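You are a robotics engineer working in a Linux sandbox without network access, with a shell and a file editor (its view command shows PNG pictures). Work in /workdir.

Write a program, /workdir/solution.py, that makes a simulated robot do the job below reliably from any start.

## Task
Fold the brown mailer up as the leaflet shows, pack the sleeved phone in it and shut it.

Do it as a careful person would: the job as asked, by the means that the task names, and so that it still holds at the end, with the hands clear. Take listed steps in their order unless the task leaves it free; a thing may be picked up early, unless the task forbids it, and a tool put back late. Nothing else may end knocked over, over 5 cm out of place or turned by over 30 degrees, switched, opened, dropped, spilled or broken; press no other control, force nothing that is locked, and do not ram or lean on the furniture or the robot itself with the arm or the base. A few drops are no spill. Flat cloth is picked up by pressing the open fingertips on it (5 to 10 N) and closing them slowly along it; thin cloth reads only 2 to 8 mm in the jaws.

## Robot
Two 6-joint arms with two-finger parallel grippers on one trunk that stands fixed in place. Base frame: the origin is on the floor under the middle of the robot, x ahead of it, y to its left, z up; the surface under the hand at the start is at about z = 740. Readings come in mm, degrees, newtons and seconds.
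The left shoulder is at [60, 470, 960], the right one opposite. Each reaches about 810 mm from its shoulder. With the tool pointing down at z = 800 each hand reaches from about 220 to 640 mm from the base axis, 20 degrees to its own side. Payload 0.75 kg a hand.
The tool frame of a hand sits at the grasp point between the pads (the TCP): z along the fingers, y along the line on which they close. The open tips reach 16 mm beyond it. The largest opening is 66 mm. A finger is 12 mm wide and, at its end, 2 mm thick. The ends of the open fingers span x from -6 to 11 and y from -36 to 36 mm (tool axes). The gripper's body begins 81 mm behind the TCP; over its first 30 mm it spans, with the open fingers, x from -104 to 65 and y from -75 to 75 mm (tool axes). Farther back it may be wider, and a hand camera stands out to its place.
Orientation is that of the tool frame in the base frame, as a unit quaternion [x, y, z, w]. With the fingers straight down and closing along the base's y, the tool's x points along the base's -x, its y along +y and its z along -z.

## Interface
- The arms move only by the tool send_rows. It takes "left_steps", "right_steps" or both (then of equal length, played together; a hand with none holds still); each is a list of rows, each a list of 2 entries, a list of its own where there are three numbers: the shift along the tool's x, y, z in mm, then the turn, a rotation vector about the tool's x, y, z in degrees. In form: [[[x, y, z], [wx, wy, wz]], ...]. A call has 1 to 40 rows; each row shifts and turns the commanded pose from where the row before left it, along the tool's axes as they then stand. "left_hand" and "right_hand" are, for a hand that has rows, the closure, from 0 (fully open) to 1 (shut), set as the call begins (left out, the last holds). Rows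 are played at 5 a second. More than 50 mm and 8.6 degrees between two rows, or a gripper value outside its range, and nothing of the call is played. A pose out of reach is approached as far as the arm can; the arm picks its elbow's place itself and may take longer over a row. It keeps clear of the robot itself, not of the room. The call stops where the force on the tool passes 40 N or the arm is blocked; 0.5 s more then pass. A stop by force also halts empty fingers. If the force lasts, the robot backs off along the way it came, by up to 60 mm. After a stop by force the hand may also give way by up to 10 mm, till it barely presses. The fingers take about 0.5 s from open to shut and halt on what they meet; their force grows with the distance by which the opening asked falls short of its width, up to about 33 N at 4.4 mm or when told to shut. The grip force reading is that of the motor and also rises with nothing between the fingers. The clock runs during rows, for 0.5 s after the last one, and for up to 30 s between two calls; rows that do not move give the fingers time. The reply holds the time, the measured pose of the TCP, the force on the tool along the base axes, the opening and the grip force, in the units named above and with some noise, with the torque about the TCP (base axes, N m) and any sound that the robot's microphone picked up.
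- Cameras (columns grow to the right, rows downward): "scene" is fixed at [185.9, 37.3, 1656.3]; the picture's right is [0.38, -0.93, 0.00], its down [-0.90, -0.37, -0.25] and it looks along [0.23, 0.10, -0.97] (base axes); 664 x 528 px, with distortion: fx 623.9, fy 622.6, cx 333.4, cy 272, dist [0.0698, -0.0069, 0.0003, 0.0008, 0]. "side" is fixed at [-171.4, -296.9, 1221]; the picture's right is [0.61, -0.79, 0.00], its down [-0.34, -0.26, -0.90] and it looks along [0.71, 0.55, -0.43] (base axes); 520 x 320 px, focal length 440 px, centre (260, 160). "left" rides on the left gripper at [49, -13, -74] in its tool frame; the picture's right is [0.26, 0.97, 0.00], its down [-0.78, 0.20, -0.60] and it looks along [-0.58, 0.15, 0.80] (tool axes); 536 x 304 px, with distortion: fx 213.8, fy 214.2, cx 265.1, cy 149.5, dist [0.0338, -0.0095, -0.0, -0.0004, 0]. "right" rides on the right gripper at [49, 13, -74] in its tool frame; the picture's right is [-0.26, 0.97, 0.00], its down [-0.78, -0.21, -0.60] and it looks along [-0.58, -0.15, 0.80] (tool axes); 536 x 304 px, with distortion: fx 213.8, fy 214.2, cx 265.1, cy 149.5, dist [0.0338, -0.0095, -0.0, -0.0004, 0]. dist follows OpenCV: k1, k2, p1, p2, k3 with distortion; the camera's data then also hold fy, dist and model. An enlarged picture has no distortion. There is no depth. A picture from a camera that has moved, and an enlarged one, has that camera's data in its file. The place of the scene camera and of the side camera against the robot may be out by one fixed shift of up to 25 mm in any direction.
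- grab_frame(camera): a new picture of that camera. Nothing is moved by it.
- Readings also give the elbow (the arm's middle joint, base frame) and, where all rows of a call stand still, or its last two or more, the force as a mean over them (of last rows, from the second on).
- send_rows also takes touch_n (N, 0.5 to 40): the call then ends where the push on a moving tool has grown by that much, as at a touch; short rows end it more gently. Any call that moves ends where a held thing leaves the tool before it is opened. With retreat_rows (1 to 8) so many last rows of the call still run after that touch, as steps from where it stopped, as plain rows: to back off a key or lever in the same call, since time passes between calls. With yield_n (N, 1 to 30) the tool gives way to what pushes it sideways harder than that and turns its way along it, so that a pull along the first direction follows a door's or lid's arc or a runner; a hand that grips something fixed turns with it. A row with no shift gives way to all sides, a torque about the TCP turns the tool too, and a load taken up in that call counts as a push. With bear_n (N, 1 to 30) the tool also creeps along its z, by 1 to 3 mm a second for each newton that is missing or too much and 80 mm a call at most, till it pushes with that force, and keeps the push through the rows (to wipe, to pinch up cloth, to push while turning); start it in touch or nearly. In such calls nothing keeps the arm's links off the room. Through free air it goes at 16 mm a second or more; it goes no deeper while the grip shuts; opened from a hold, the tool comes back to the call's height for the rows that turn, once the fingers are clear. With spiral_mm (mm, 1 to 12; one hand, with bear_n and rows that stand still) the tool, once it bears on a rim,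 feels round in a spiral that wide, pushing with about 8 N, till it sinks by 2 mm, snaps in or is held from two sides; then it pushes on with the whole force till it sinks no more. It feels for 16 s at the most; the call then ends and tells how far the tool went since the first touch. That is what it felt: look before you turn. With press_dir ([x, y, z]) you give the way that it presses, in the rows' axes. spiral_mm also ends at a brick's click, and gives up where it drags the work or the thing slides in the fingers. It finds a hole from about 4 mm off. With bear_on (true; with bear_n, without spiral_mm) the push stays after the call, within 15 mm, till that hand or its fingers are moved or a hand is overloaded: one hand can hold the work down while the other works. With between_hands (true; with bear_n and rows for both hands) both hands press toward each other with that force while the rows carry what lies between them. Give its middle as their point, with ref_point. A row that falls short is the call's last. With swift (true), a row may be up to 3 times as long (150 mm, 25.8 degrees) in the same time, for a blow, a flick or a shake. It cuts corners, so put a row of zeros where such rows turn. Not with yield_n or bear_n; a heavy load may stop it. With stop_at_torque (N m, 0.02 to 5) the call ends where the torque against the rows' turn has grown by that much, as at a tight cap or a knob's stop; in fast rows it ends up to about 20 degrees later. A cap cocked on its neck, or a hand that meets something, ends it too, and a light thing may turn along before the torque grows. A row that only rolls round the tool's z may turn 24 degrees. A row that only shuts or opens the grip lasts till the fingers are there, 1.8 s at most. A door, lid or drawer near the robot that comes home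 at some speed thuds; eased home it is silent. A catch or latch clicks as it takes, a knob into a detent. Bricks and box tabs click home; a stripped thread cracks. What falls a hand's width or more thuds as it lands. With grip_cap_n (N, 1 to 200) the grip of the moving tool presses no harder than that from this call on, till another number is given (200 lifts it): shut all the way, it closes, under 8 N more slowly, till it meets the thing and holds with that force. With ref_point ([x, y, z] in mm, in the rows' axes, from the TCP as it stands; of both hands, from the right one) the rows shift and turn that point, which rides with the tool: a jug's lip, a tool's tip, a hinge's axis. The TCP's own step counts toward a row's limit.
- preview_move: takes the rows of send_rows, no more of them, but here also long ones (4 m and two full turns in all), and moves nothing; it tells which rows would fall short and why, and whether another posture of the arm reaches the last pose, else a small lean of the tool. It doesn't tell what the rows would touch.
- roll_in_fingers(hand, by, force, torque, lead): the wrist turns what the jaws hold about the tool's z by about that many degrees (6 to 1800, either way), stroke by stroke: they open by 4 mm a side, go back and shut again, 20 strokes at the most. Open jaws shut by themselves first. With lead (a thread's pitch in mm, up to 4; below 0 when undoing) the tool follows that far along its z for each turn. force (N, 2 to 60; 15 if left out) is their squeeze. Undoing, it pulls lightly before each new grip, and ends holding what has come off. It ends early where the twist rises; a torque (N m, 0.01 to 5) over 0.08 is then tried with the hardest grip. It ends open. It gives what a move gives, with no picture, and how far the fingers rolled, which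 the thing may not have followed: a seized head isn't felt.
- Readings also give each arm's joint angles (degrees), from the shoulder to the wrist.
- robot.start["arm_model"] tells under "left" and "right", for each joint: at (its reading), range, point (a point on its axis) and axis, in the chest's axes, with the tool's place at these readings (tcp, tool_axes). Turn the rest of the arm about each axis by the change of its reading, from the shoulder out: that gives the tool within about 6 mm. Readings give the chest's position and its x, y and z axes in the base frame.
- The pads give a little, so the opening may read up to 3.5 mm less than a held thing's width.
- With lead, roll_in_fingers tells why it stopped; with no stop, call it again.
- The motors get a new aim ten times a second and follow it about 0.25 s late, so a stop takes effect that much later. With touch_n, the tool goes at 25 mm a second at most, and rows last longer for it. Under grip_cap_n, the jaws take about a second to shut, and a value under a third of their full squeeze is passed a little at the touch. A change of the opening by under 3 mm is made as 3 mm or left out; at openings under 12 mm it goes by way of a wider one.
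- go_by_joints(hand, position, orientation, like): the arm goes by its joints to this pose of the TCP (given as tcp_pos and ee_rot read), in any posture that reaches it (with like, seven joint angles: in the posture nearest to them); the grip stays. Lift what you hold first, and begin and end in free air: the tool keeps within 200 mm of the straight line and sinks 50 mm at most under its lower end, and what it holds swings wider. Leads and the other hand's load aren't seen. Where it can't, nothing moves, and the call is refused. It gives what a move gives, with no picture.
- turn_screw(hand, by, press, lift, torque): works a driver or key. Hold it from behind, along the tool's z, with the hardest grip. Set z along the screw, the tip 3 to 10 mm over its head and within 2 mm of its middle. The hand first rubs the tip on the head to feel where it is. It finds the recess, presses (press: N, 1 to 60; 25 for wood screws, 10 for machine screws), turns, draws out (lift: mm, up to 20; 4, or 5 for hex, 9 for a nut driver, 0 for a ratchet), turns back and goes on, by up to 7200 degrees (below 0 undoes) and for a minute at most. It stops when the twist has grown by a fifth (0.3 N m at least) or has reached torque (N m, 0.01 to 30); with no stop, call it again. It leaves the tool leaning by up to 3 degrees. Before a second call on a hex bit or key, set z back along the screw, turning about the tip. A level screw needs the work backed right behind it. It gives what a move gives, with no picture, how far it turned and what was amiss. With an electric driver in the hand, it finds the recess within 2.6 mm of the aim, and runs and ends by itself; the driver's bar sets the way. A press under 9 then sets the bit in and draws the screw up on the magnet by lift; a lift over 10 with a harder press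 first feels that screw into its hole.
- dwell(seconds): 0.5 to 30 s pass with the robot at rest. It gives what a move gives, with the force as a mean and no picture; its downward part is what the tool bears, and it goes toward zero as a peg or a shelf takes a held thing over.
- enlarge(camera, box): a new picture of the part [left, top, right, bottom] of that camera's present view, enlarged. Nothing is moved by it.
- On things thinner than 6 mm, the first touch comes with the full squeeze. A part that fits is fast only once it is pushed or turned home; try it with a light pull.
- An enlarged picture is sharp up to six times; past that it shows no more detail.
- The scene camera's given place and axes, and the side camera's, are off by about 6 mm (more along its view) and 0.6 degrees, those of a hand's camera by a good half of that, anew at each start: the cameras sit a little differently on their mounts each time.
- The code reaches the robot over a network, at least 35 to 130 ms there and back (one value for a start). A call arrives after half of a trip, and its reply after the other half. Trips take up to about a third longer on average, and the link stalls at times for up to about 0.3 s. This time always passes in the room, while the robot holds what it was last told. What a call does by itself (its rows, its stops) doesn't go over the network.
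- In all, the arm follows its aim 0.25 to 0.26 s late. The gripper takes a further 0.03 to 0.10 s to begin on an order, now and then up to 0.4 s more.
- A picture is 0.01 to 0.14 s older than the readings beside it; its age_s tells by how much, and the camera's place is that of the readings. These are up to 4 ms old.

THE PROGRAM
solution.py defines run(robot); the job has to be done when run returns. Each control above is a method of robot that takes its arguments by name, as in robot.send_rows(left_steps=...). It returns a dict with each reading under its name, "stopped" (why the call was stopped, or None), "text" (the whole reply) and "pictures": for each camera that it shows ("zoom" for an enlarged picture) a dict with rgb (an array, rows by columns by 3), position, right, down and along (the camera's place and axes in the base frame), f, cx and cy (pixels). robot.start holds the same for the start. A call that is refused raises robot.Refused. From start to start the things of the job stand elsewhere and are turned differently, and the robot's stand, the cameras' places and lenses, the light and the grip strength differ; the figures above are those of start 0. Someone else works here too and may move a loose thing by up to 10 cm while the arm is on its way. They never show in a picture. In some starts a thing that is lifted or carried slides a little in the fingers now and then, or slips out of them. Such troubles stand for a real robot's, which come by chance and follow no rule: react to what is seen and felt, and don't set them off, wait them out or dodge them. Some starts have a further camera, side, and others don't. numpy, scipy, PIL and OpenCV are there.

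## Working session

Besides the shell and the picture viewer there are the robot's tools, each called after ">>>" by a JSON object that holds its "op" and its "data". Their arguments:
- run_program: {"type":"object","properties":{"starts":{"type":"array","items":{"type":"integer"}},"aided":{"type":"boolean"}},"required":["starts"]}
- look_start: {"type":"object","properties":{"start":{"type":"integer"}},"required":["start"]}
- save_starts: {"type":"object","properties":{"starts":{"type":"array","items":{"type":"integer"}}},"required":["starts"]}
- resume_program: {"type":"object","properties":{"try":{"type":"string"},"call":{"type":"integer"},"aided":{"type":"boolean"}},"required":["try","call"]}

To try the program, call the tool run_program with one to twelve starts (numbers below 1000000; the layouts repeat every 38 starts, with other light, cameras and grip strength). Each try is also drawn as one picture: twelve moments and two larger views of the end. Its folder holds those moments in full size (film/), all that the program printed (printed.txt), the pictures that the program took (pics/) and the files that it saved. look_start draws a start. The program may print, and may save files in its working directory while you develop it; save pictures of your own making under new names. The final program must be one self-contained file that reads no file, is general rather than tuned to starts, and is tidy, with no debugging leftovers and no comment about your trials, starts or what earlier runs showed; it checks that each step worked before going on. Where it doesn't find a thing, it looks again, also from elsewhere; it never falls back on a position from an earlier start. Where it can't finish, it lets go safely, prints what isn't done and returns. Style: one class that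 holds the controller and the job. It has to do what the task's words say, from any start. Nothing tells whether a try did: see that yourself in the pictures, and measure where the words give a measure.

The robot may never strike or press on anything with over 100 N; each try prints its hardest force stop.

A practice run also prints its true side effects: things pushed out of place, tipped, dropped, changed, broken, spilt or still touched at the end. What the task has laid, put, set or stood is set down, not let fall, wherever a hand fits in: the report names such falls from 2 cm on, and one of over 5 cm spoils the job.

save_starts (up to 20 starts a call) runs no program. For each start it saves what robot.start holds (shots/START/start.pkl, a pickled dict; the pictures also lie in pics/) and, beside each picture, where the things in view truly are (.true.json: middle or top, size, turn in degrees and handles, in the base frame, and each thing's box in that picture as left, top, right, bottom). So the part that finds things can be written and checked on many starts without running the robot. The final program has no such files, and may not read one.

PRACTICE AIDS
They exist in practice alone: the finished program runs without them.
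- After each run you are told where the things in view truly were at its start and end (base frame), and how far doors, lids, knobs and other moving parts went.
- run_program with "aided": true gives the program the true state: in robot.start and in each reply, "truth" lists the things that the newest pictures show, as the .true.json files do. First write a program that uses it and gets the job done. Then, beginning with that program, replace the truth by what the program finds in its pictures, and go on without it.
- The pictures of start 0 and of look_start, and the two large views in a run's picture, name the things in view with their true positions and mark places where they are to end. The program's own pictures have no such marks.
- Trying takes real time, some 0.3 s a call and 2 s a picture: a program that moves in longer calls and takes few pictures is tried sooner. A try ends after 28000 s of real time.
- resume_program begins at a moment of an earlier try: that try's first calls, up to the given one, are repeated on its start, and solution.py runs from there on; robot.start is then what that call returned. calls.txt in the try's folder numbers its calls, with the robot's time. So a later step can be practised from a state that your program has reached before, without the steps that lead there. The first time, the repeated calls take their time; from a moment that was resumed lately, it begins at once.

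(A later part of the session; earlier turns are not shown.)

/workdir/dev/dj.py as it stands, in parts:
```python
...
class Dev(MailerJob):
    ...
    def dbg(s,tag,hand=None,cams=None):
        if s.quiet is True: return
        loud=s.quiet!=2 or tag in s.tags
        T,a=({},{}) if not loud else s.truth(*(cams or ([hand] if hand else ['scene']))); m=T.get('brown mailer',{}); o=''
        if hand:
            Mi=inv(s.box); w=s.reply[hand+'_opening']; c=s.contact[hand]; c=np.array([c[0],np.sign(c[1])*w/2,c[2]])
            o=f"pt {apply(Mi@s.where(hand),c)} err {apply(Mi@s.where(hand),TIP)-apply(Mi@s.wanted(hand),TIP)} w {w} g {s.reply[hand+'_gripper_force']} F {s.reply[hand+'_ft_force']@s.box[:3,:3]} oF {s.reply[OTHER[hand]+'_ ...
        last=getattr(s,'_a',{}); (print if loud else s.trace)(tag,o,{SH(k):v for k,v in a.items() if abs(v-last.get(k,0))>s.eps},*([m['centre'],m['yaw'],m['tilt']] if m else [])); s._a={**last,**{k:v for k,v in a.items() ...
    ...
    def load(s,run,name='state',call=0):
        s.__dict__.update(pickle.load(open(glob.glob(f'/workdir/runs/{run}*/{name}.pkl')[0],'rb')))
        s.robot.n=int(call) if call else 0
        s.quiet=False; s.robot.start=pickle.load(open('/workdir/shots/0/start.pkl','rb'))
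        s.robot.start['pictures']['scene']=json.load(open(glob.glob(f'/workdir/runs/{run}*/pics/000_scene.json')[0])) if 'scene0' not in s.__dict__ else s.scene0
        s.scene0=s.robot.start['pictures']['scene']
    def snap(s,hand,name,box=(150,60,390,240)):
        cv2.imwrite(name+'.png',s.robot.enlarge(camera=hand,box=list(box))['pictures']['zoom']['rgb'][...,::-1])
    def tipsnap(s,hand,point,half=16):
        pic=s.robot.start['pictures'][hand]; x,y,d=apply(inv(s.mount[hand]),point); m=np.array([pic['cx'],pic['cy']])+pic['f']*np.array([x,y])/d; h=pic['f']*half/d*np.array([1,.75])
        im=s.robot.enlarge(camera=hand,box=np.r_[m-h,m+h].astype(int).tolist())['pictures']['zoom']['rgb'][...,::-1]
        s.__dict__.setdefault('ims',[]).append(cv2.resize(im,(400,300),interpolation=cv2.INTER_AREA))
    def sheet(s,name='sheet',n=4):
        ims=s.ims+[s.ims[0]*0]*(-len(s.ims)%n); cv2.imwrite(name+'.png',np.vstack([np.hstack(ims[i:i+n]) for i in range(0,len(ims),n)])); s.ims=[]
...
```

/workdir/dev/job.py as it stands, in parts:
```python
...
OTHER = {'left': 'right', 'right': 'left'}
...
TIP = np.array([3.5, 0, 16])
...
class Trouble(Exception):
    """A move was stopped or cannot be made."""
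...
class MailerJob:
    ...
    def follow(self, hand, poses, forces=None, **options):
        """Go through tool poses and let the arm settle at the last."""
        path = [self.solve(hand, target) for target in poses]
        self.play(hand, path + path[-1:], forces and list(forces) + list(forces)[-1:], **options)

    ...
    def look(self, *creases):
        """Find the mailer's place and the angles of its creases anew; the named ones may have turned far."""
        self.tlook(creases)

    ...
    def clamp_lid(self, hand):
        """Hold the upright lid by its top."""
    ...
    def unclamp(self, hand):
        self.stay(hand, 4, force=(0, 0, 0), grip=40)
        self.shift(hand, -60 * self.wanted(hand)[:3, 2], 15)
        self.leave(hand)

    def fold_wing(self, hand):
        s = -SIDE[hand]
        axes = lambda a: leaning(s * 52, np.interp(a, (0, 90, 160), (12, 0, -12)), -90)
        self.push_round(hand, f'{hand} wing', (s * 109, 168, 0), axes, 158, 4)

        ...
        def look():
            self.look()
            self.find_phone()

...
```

>>> {"op": "resume_program", "data": {"try": "078_start41", "call": 997, "aided": true}}

```text
start 41: the program ran to its end; ended at 2186 s after 137 calls; force stops 0; side effects: rb tray was pushed out of place; picture: runs/079_start41/film.png
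truly, at the start (base frame, mm): brown mailer middle [461.0, 198.0, 741.0], turned -8.0 degrees; sleeved phone middle [462.0, -77.0, 756.0], turned 25.0 degrees; brown mailer inside top [462.0, 202.0, 743.0], turned -8.0 degrees; blue parts tray middle [462.0, -77.0, 745.0], turned 25.0 degrees; brown mailer left front ear middle [339.0, 140.0, 741.0], turned to -0.0 degrees (shut 90.0, open 0.0); brown mailer left back ear middle [359.0, 289.0, 741.0], turned to 0.0 degrees (shut 90.0, open 0.0); brown mailer front wall middle [450.0, 123.0, 741.0], turned to 0.0 degrees (shut 90.0, open 0.0); brown mailer left lid wing middle [385.0, 364.0, 741.0], turned to 0.0 degrees (shut 90.0, open 0.0); brown mailer left inner wall middle [295.0, 222.0, 741.0], turned to 0.0 degrees (shut 90.0, open 0.0); brown mailer left wall top middle [321.0, 218.0, 741.0], turned to 0.0 degrees (shut 90.0, open 0.0); brown mailer left outer wall middle [346.0, 215.0, 741.0], turned to 0.0 degrees (shut 90.0, open 0.0); brown mailer back wall middle [472.0, 274.0, 741.0], turned to -0.0 degrees (shut 90.0, open 0.0); brown mailer lid middle [482.0, 348.0, 741.0], turned to -0.0 degrees (shut 90.0, open 0.0); brown mailer right front ear middle [563.0, 108.0, 741.0], turned to -0.0 degrees (shut 90.0, open 0.0); brown mailer tuck flap middle [492.0, 419.0, 741.0], turned to -0.0 degrees (shut 90.0, open 0.0); brown mailer right lid wing middle [579.0, 337.0, 741.0], turned to 0.0 degrees (shut 90.0, open 0.0)
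truly, at the end (base frame, mm): brown mailer middle [499.0, -113.0, 741.0], turned -95.0 degrees; sleeved phone middle [503.0, -106.0, 755.0], turned 174.0 degrees; brown mailer inside top [503.0, -114.0, 743.0], turned -95.0 degrees; blue parts tray middle [404.0, -337.0, 745.0], turned 24.0 degrees; brown mailer tuck flap middle [451.0, -109.0, 838.0], turned to 65.0 degrees (shut 90.0, open 0.0); brown mailer right front ear middle [460.0, -200.0, 762.0], turned to 89.5 degrees (shut 90.0, open 0.0); brown mailer right lid wing middle [491.0, -195.0, 806.0], turned to 91.5 degrees (shut 90.0, open 0.0); brown mailer right wall top middle [491.0, -203.0, 787.0], turned to 90.3 degrees (shut 90.0, open 0.0); brown mailer right outer wall middle [490.0, -207.0, 764.0], turned to 89.4 degrees (shut 90.0, open 0.0); brown mailer right inner wall middle [491.0, -199.0, 764.0], turned to 88.8 degrees (shut 90.0, open 0.0); brown mailer front wall middle [445.0, -108.0, 764.0], turned to 90.8 degrees (shut 90.0, open 0.0); brown mailer lid middle [509.0, -114.0, 817.0], turned to 53.0 degrees (shut 90.0, open 0.0); brown mailer left lid wing middle [506.0, -31.0, 806.0], turned to 87.9 degrees (shut 90.0, open 0.0); brown mailer back wall middle [552.0, -118.0, 764.0], turned to 91.1 degrees (shut 90.0, open 0.0); brown mailer left front ear middle [477.0, -21.0, 762.0], turned to 89.5 degrees (shut 90.0, open 0.0); brown mailer left wall top middle [507.0, -24.0, 787.0], turned to 85.0 degrees (shut 90.0, open 0.0)
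truly, parts that move: brown mailer left front ear turns from 90 (shut) to 0 (open) degrees: -0 at the start, -0 to 107.9 on the way, 89.5 at the end; brown mailer left back ear turns from 90 (shut) to 0 (open) degrees: 0 at the start, 0 to 90.1 on the way, 89.5 at the end; brown mailer front wall turns from 90 (shut) to 0 (open) degrees: 0 at the start, 0 to 91.7 on the way, 90.8 at the end; brown mailer left lid wing turns from 90 (shut) to 0 (open) degrees: 0 at the start, 0 to 152.9 on the way, 87.9 at the end; brown mailer left inner wall turns from 90 (shut) to 0 (open) degrees: 0 at the start, 0 to 110.6 on the way, 94.1 at the end; brown mailer left wall top turns from 90 (shut) to 0 (open) degrees: 0 at the start, -0.6 to 98.9 on the way, 85 at the end; brown mailer left outer wall turns from 90 (shut) to 0 (open) degrees: 0 at the start, -0.3 to 90.6 on the way, 89.4 at the end; brown mailer back wall turns from 90 (shut) to 0 (open) degrees: -0 at the start, -0 to 91.7 on the way, 91.1 at the end
pt [  2.8 -46.7  82.4] err [ 2.9  2.2 -3.2] w 39.9 g 0.0 F [-1.4  0.2  1.8] oF [ 5.6  7.2 14.3] {'tuck': 55.4} [390.0, -8.0, 741.0] -90.0 0
bend pt [  1.2 -45.1  79.3] err [ 3.4  3.9 -2.3] w 39.9 g 0.1 F [ 6.1 -3.2  1.6] oF [ 5.8  5.6 13.6] {} [390.0, -8.0, 741.0] -90.0 0
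bend pt [  0.7 -43.1  73.4] err [ 3.7  5.3 -3.1] w 39.9 g 0.0 F [ 4.  -1.6  0.9] oF [ 5.8  5.  13.4] {'front': 90.2} [390.0, -8.0, 741.0] -90.0 0
bend pt [  1.7 -45.1  65.9] err [ 5.1  5.1 -3.8] w 39.9 g 0.0 F [-0.5  1.   2.8] oF [ 5.7  4.5 13.9] {'tuck': 53.8} [390.0, -8.0, 741.0] -90.0 0
bend pt [  0.2 -48.1  56.7] err [ 4.8  4.6 -3.2] w 39.9 g 0.1 F [-1.7  1.1  2.3] oF [ 5.7  5.6 14.5] {} [390.0, -8.0, 741.0] -90.0 0
bend pt [ -0.7 -50.2  49.4] err [ 4.   4.7 -3.4] w 39.9 g 0.0 F [-0.4  1.   2.1] oF [ 5.2  5.3 14.4] {} [390.0, -8.0, 741.0] -90.0 0
bend pt [  3.5 -27.9  63.2] err [ 3.5 -1.8 -6. ] w 39.9 g 0.0 F [-6.8  2.2 -3. ] oF [ 4.5  4.7 13.4] {} [390.0, -8.0, 741.0] -90.0 0
bend pt [  0.5 -29.6  54.4] err [ 3.  -2.3 -7.4] w 39.9 g 0.3 F [1.7 0.4 2. ] oF [ 4.8  4.1 13.4] {} [390.0, -8.0, 741.0] -90.0 0
bend pt [ -0.7 -29.   52.2] err [ 2.1 -1.7 -0.5] w 40.1 g 0.1 F [ 3.3 -2.5  9.6] oF [ 4.8  4.5 11.2] {'tuck': 41.6, 'lid': 85.8} [390.0, -7.0, 741.0] -90.0 0
pressed pt [ -0.7 -29.1  51.4] err [ 0.1 -0.4 -1. ] w 40.9 g 2.8 F [-4.4  2.2 13.4] oF [ 5.5  4.6 11.9] {'tuck': 34.1} [390.0, -7.0, 741.0] -90.0 0
shut pt [ -0.3 -29.3  50.7] err [ 0.6 -0.8 -1.8] w 41.2 g 3.2 F [-1.6  0.9 14.5] oF [-2.1 -1.1  0.6] {'tuck': 32.9, 'front': 91.7} [390.0, -8.0, 741.0] -90.0 0
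LOOK [387.1  -6. ] -89.1 {'back': 91.70920223321706, 'lid': 53.0, 'tuck': 52.3}
STEP shut the lid 1
STEP move the mailer 0
LOOK [415.8 -36.4] -89.1 {'tuck': 65.1}
STEP move the mailer 1
LOOK [444.3 -60. ] -90.6 {}
STEP move the mailer 2
LOOK [471.6 -84. ] -92.4 {}
STEP move the mailer 3
LOOK [ 496.7 -109.2] -94.7 {}
shut the lid: could not move the mailer
LOOK [ 496.7 -109.2] -94.7 {}
STEP shut the lid 2
STEP move the mailer 0
move the mailer: the left hand cannot reach so far
LOOK [ 496.7 -109.2] -94.7 {}
STEP move the mailer 1
move the mailer: the left hand cannot reach so far
LOOK [ 496.7 -109.2] -94.7 {}
STEP move the mailer 2
move the mailer: the left hand cannot reach so far
LOOK [ 496.7 -109.2] -94.7 {}
STEP move the mailer 3
move the mailer: the left hand cannot reach so far
LOOK [ 496.7 -109.2] -94.7 {}
shut the lid: could not move the mailer
LOOK [ 496.7 -109.2] -94.7 {}
NOT DONE could not shut the lid
DUMP fail 1134
```

```bash
cd /workdir; head -40 runs/079*/printed.txt | cut -c1-330
```

```text
{'base': 0.0, 'front': 88.4, 'back': 87.62447134694081, 'lid': 0.5, 'tuck': 17.2, 'left outer': 89.4, 'left top': 84.9, 'left inner': 94.1, 'left front ear': 89.4, 'left back ear': 89.4, 'left wing': 87.7, 'right outer': 89.3, 'right top': 90.7, 'right inner': 88.4, 'right front ear': 89.4, 'right back ear': 89.4, 'right wing': 
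LOOK [345.   -1.4] -89.1 {'back': 89.14626203334939, 'lid': 1.6, 'tuck': 62.4}
STEP shut the lid 0
STEP move the mailer 0
LOOK [364.   -9.6] -89.6 {'front': 89.8, 'tuck': 58.0}
bend pt [  0.7  17.4 158.5] err [0.8 0.2 0.1] w 39.9 g 0.0 F [-8.   6.7  1.9] oF [-1.2 -1.5  0.9] {'tuck': 68.1, 'lid': 6.7, 'back': 90.9} [367.0, -12.0, 741.0] -90.0 0
bend pt [  0.7 -18.1 138.5] err [1.2 3.8 5.6] w 40.3 g 0.8 F [-6.7  5.9  4.4] oF [-0.  -1.4  1.4] {'tuck': 70.2, 'lid': 14.2} [367.0, -12.0, 741.0] -90.0 0
bend pt [ -2.1 -53.6  94. ] err [-1.3 -1.5  1.3] w 39.9 g 0.1 F [-1.8 -0.9  5.9] oF [-1.3 -0.8  0.9] {'tuck': 67.7, 'lid': 55.7} [392.0, -10.0, 741.0] -91.0 0
backed pt [-30.8  48.9  49. ] err [-2.3 -3.  -6.6] w 0.0 g 25.1 F [ 5.8  6.  12.4] oF [ 0.7 -1.5  1.8] {'lid': 84.3, 'tuck': 56.9} [390.0, -8.0, 741.0] -90.0 0
bend pt [  2.8 -46.7  82.4] err [ 2.9  2.2 -3.2] w 39.9 g 0.0 F [-1.4  0.2  1.8] oF [ 5.6  7.2 14.3] {'tuck': 55.4} [390.0, -8.0, 741.0] -90.0 0
bend pt [  1.2 -45.1  79.3] err [ 3.4  3.9 -2.3] w 39.9 g 0.1 F [ 6.1 -3.2  1.6] oF [ 5.8  5.6 13.6] {} [390.0, -8.0, 741.0] -90.0 0
bend pt [  0.7 -43.1  73.4] err [ 3.7  5.3 -3.1] w 39.9 g 0.0 F [ 4.  -1.6  0.9] oF [ 5.8  5.  13.4] {'front': 90.2} [390.0, -8.0, 741.0] -90.0 0
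bend pt [  1.7 -45.1  65.9] err [ 5.1  5.1 -3.8] w 39.9 g 0.0 F [-0.5  1.   2.8] oF [ 5.7  4.5 13.9] {'tuck': 53.8} [390.0, -8.0, 741.0] -90.0 0
bend pt [  0.2 -48.1  56.7] err [ 4.8  4.6 -3.2] w 39.9 g 0.1 F [-1.7  1.1  2.3] oF [ 5.7  5.6 14.5] {} [390.0, -8.0, 741.0] -90.0 0
bend pt [ -0.7 -50.2  49.4] err [ 4.   4.7 -3.4] w 39.9 g 0.0 F [-0.4  1.   2.1] oF [ 5.2  5.3 14.4] {} [390.0, -8.0, 741.0] -90.0 0
bend pt [  3.5 -27.9  63.2] err [ 3.5 -1.8 -6. ] w 39.9 g 0.0 F [-6.8  2.2 -3. ] oF [ 4.5  4.7 13.4] {} [390.0, -8.0, 741.0] -90.0 0
bend pt [  0.5 -29.6  54.4] err [ 3.  -2.3 -7.4] w 39.9 g 0.3 F [1.7 0.4 2. ] oF [ 4.8  4.1 13.4] {} [390.0, -8.0, 741.0] -90.0 0
bend pt [ -0.7 -29.   52.2] err [ 2.1 -1.7 -0.5] w 40.1 g 0.1 F [ 3.3 -2.5  9.6] oF [ 4.8  4.5 11.2] {'tuck': 41.6, 'lid': 85.8} [390.0, -7.0, 741.0] -90.0 0
pressed pt [ -0.7 -29.1  51.4] err [ 0.1 -0.4 -1. ] w 40.9 g 2.8 F [-4.4  2.2 13.4] oF [ 5.5  4.6 11.9] {'tuck': 34.1} [390.0, -7.0, 741.0] -90.0 0
shut pt [ -0.3 -29.3  50.7] err [ 0.6 -0.8 -1.8] w 41.2 g 3.2 F [-1.6  0.9 14.5] oF [-2.1 -1.1  0.6] {'tuck': 32.9, 'front': 91.7} [390.0, -8.0, 741.0] -90.0 0
LOOK [387.1  -6. ] -89.1 {'back': 91.70920223321706, 'lid': 53.0, 'tuck': 52.3}
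STEP shut the lid 1
STEP move the mailer 0
LOOK [415.8 -36.4] -89.1 {'tuck': 65.1}
STEP move the mailer 1
LOOK [444.3 -60. ] -90.6 {}
STEP move the mailer 2
LOOK [471.6 -84. ] -92.4 {}
STEP move the mailer 3
LOOK [ 496.7 -109.2] -94.7 {}
shut the lid: could not move the mailer
LOOK [ 496.7 -109.2] -94.7 {}
STEP shut the lid 2
STEP move the mailer 0
move the mailer: the left hand cannot reach so far
LOOK [ 496.7 -109.2] -94.7 {}
STEP move the mailer 1
move the mailer: the left hand cannot reach so far
LOOK [ 496.7 -109.2] -94.7 {}
STEP move the mailer 2
```

View /workdir/runs/079_start41/film.png

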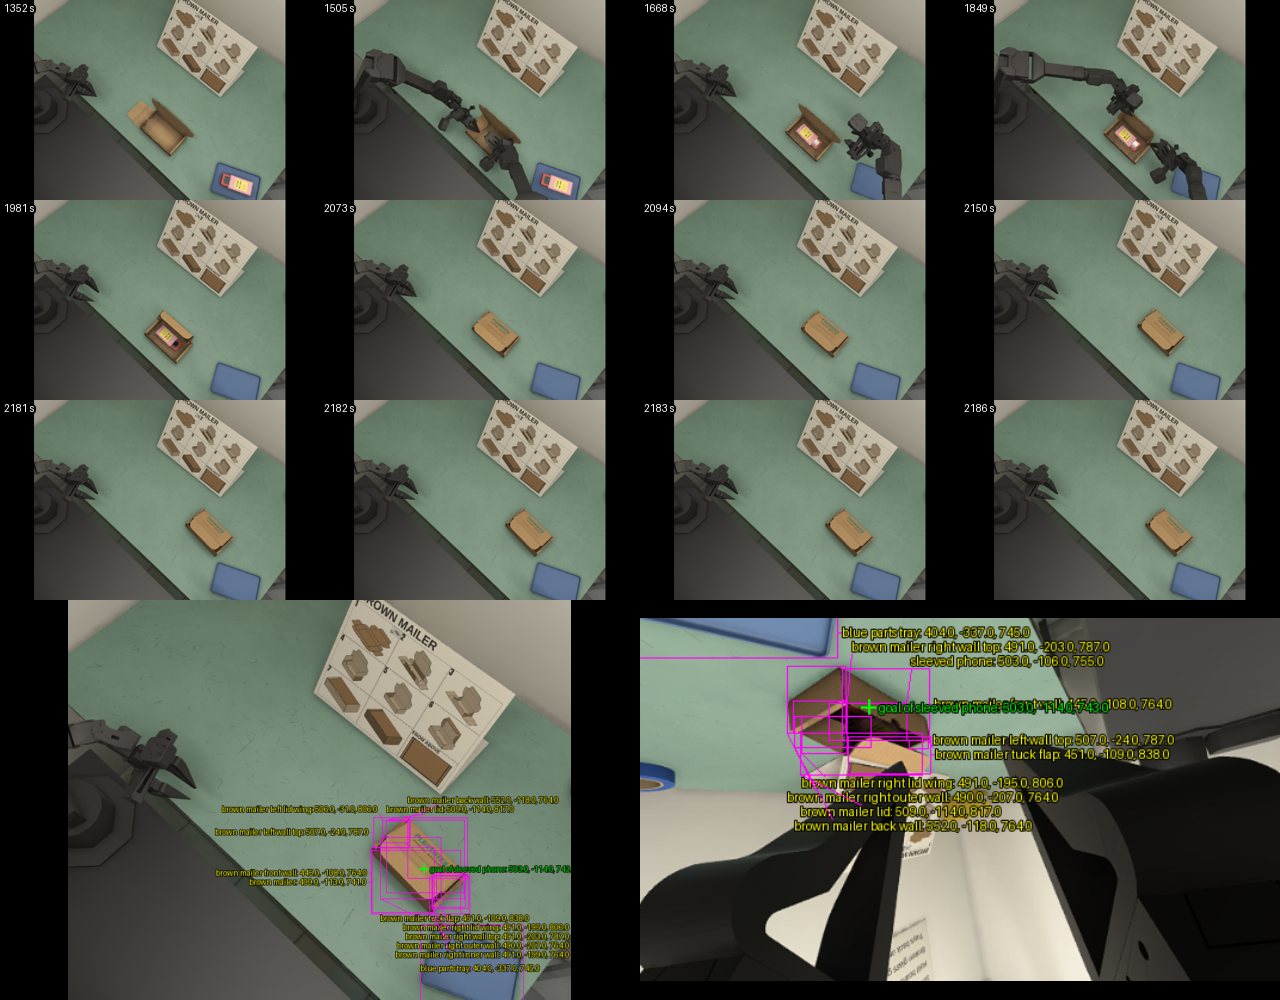

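```bash
cd /workdir
cat > solution.py <<'E'
import sys; sys.path.insert(0,'/workdir/dev')
from dj import *
class D(Dev):
    def bend(s,hand,poses,forces,calls,**o):
        if getattr(s,'watch',0):
            extra=np.zeros(3)
            for i in range(0,14,2):
                s.follow(hand,poses[i:i+2],forces[i:i+2]); s.dbg('w',hand,cams=['scene',hand]); s.dbg('o',OTHER[hand]); s.tipsnap(hand,TIP,60)
            s.sheet(); s.snap('scene','sc',(250,250,500,450)); raise Trouble('end')
        return super().bend(hand,poses,forces,calls,**o)
def run(robot):
    j=D(robot); j.load('078','pack_phone',852); j.quiet=2; j.tags=('w','o'); j.eps=.7
    j.clamp_lid('right'); j.fold_wing('left'); j.unclamp('right'); j.look('left wing')
    j.clamp_lid('left'); j.dbg('o','left'); j.watch=1
    try: j.fold_wing('right')
    except Trouble: pass
E
```

```text
(no output)
```

>>> {"op": "resume_program", "data": {"try": "078_start41", "call": 852, "aided": true}}

```text
start 41: the program ran to its end; ended at 1769 s after 73 calls; force stops 0; side effects: rb tray was pushed out of place; return box lid is still touched; return box flap is still touched; return box right dust is still touched; picture: runs/080_start41/film.png
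truly, at the start (base frame, mm): brown mailer middle [461.0, 198.0, 741.0], turned -8.0 degrees; sleeved phone middle [462.0, -77.0, 756.0], turned 25.0 degrees; brown mailer inside top [462.0, 202.0, 743.0], turned -8.0 degrees; blue parts tray middle [462.0, -77.0, 745.0], turned 25.0 degrees; brown mailer left front ear middle [339.0, 140.0, 741.0], turned to -0.0 degrees (shut 90.0, open 0.0); brown mailer left back ear middle [359.0, 289.0, 741.0], turned to 0.0 degrees (shut 90.0, open 0.0); brown mailer front wall middle [450.0, 123.0, 741.0], turned to 0.0 degrees (shut 90.0, open 0.0); brown mailer left lid wing middle [385.0, 364.0, 741.0], turned to 0.0 degrees (shut 90.0, open 0.0); brown mailer left inner wall middle [295.0, 222.0, 741.0], turned to 0.0 degrees (shut 90.0, open 0.0); brown mailer left wall top middle [321.0, 218.0, 741.0], turned to 0.0 degrees (shut 90.0, open 0.0); brown mailer left outer wall middle [346.0, 215.0, 741.0], turned to 0.0 degrees (shut 90.0, open 0.0); brown mailer back wall middle [472.0, 274.0, 741.0], turned to -0.0 degrees (shut 90.0, open 0.0); brown mailer lid middle [482.0, 348.0, 741.0], turned to -0.0 degrees (shut 90.0, open 0.0); brown mailer right front ear middle [563.0, 108.0, 741.0], turned to -0.0 degrees (shut 90.0, open 0.0); brown mailer tuck flap middle [492.0, 419.0, 741.0], turned to -0.0 degrees (shut 90.0, open 0.0); brown mailer right lid wing middle [579.0, 337.0, 741.0], turned to 0.0 degrees (shut 90.0, open 0.0)
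truly, at the end (base frame, mm): brown mailer middle [343.0, 6.0, 742.0], turned -98.0 degrees; sleeved phone middle [351.0, 10.0, 755.0], turned 170.0 degrees; brown mailer inside top [347.0, 6.0, 743.0], turned -98.0 degrees; brown mailer right lid wing middle [381.0, -97.0, 841.0], turned to 25.0 degrees (shut 90.0, open 0.0); brown mailer tuck flap middle [405.0, -3.0, 910.0], turned to 6.2 degrees (shut 90.0, open 0.0); brown mailer left lid wing middle [398.0, 82.0, 842.0], turned to 87.9 degrees (shut 90.0, open 0.0); brown mailer lid middle [401.0, -2.0, 839.0], turned to -4.3 degrees (shut 90.0, open 0.0); brown mailer right wall top middle [330.0, -83.0, 787.0], turned to 90.8 degrees (shut 90.0, open 0.0); brown mailer right back ear middle [361.0, -87.0, 763.0], turned to 89.4 degrees (shut 90.0, open 0.0); brown mailer right outer wall middle [329.0, -86.0, 764.0], turned to 89.3 degrees (shut 90.0, open 0.0); brown mailer right inner wall middle [330.0, -79.0, 764.0], turned to 88.3 degrees (shut 90.0, open 0.0); brown mailer left wall top middle [356.0, 96.0, 787.0], turned to 84.9 degrees (shut 90.0, open 0.0); brown mailer right front ear middle [299.0, -78.0, 763.0], turned to 89.4 degrees (shut 90.0, open 0.0); brown mailer back wall middle [397.0, -2.0, 764.0], turned to 89.3 degrees (shut 90.0, open 0.0); brown mailer left back ear middle [387.0, 91.0, 763.0], turned to 89.4 degrees (shut 90.0, open 0.0); brown mailer left inner wall middle [355.0, 92.0, 765.0], turned to 94.2 degrees (shut 90.0, open 0.0)
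truly, parts that move: brown mailer left front ear turns from 90 (shut) to 0 (open) degrees: -0 at the start, -0 to 107.9 on the way, 89.4 at the end; brown mailer left back ear turns from 90 (shut) to 0 (open) degrees: 0 at the start, 0 to 90.1 on the way, 89.4 at the end; brown mailer front wall turns from 90 (shut) to 0 (open) degrees: 0 at the start, 0 to 89.5 on the way, 89.5 at the end; brown mailer left lid wing turns from 90 (shut) to 0 (open) degrees: 0 at the start, 0 to 153.5 on the way, 87.9 at the end; brown mailer left inner wall turns from 90 (shut) to 0 (open) degrees: 0 at the start, 0 to 110.6 on the way, 94.2 at the end; brown mailer left wall top turns from 90 (shut) to 0 (open) degrees: 0 at the start, -0.6 to 98.9 on the way, 84.9 at the end; brown mailer left outer wall turns from 90 (shut) to 0 (open) degrees: 0 at the start, -0.3 to 90.6 on the way, 89.4 at the end; brown mailer back wall turns from 90 (shut) to 0 (open) degrees: -0 at the start, -0 to 89.4 on the way, 89.3 at the end
LOOK [350.9   3.6] -90.3 {'front': 89.5, 'tuck': 12.1, 'Lwing': 87.9}
o pt [-38.8  58.9 146.3] err [-0.8 -0.3 -1. ] w 2.1 g 33.1 F [-5.3 -5.2  1.1] oF [ 1.  -1.4  0.7] {'tuck': 4.5, 'Lwing': 87.9, 'lid': -2.5, 'Louter': 89.4} [352.0, 1.0, 742.0] -91.0 0
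w pt [108.4  74.1 114.2] err [ 0.8 -0.5 -0.6] w 0.0 g 25.4 F [-2.9  6.5 -3.2] oF [-1.6 -1.9  0.5] {} [352.0, 0.0, 742.0] -91.0 0
o pt [-37.3  60.3 146.4] err [ 0.7  1.1 -0.9] w 2.1 g 32.5 F [-1.6 -1.9  0.5] oF [-2.9  6.5 -3.2] {} [352.0, 0.0, 742.0] -91.0 0
w pt [110.4  62.7 113.4] err [ 0.5 -1.8 -1.7] w 0.0 g 25.0 F [-2.5  6.3 -2.7] oF [-1.9 -2.8  1.1] {'Rwing': 3.7} [352.0, 0.0, 742.0] -92.0 0
o pt [-37.3  60.4 146.6] err [ 0.7  1.3 -0.7] w 2.1 g 33.3 F [-1.9 -2.8  1.1] oF [-2.5  6.3 -2.7] {} [352.0, 0.0, 742.0] -92.0 0
w pt [110.6  54.5 114.2] err [ 0.6 -2.3 -1.1] w 0.0 g 24.8 F [-1.1  7.5 -3.9] oF [-3.2 -2.5  2.7] {'Rwing': 10.7} [350.0, 1.0, 742.0] -93.0 0
o pt [-36.6  59.4 146.4] err [ 1.4  0.3 -0.9] w 2.1 g 32.9 F [-3.2 -2.5  2.7] oF [-1.1  7.5 -3.9] {} [350.0, 1.0, 742.0] -93.0 0
w pt [108.8  47.9 114.8] err [-0.1 -2.9 -0.7] w 0.0 g 24.8 F [-1.   9.  -3.5] oF [-2.1 -2.9  2.6] {'Rwing': 17.5} [349.0, 2.0, 742.0] -94.0 0
o pt [-36.   59.  146.4] err [ 2.  -0.1 -0.9] w 2.3 g 32.6 F [-2.1 -2.9  2.6] oF [-1.   9.  -3.5] {} [349.0, 2.0, 742.0] -94.0 0
w pt [106.3  43.4 115.5] err [-0.2 -1.8 -0.2] w 0.0 g 25.0 F [-1.8  8.8 -2.8] oF [-2.5 -2.7  2.2] {'Rwing': 20.3, 'lid': -3.4} [347.0, 3.0, 741.0] -95.0 0
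o pt [-35.6  58.5 146.6] err [ 2.4 -0.7 -0.7] w 2.5 g 32.8 F [-2.5 -2.7  2.2] oF [-1.8  8.8 -2.8] {} [347.0, 3.0, 741.0] -95.0 0
w pt [103.3  39.7 116.2] err [ 0.5 -0.4  0.3] w 0.0 g 25.0 F [-0.1  9.8 -2.2] oF [-3.6 -2.8  3. ] {'Rwing': 22.4, 'tuck': 5.5} [345.0, 5.0, 741.0] -97.0 0
o pt [-35.4  58.1 146.6] err [ 2.6 -1.  -0.7] w 2.7 g 33.0 F [-3.6 -2.8  3. ] oF [-0.1  9.8 -2.2] {} [345.0, 5.0, 741.0] -97.0 0
w pt [ 99.2  37.3 115.5] err [ 1.2  1.5 -0.5] w 0.0 g 25.3 F [ 1.   8.8 -2.7] oF [-2.4 -2.1  3.1] {'Rwing': 25.0, 'tuck': 6.2, 'lid': -4.3} [343.0, 6.0, 742.0] -98.0 0
o pt [-35.4  58.  146.5] err [ 2.6 -1.2 -0.8] w 2.9 g 33.4 F [-2.4 -2.1  3.1] oF [ 1.   8.8 -2.7] {} [343.0, 6.0, 742.0] -98.0 0
```

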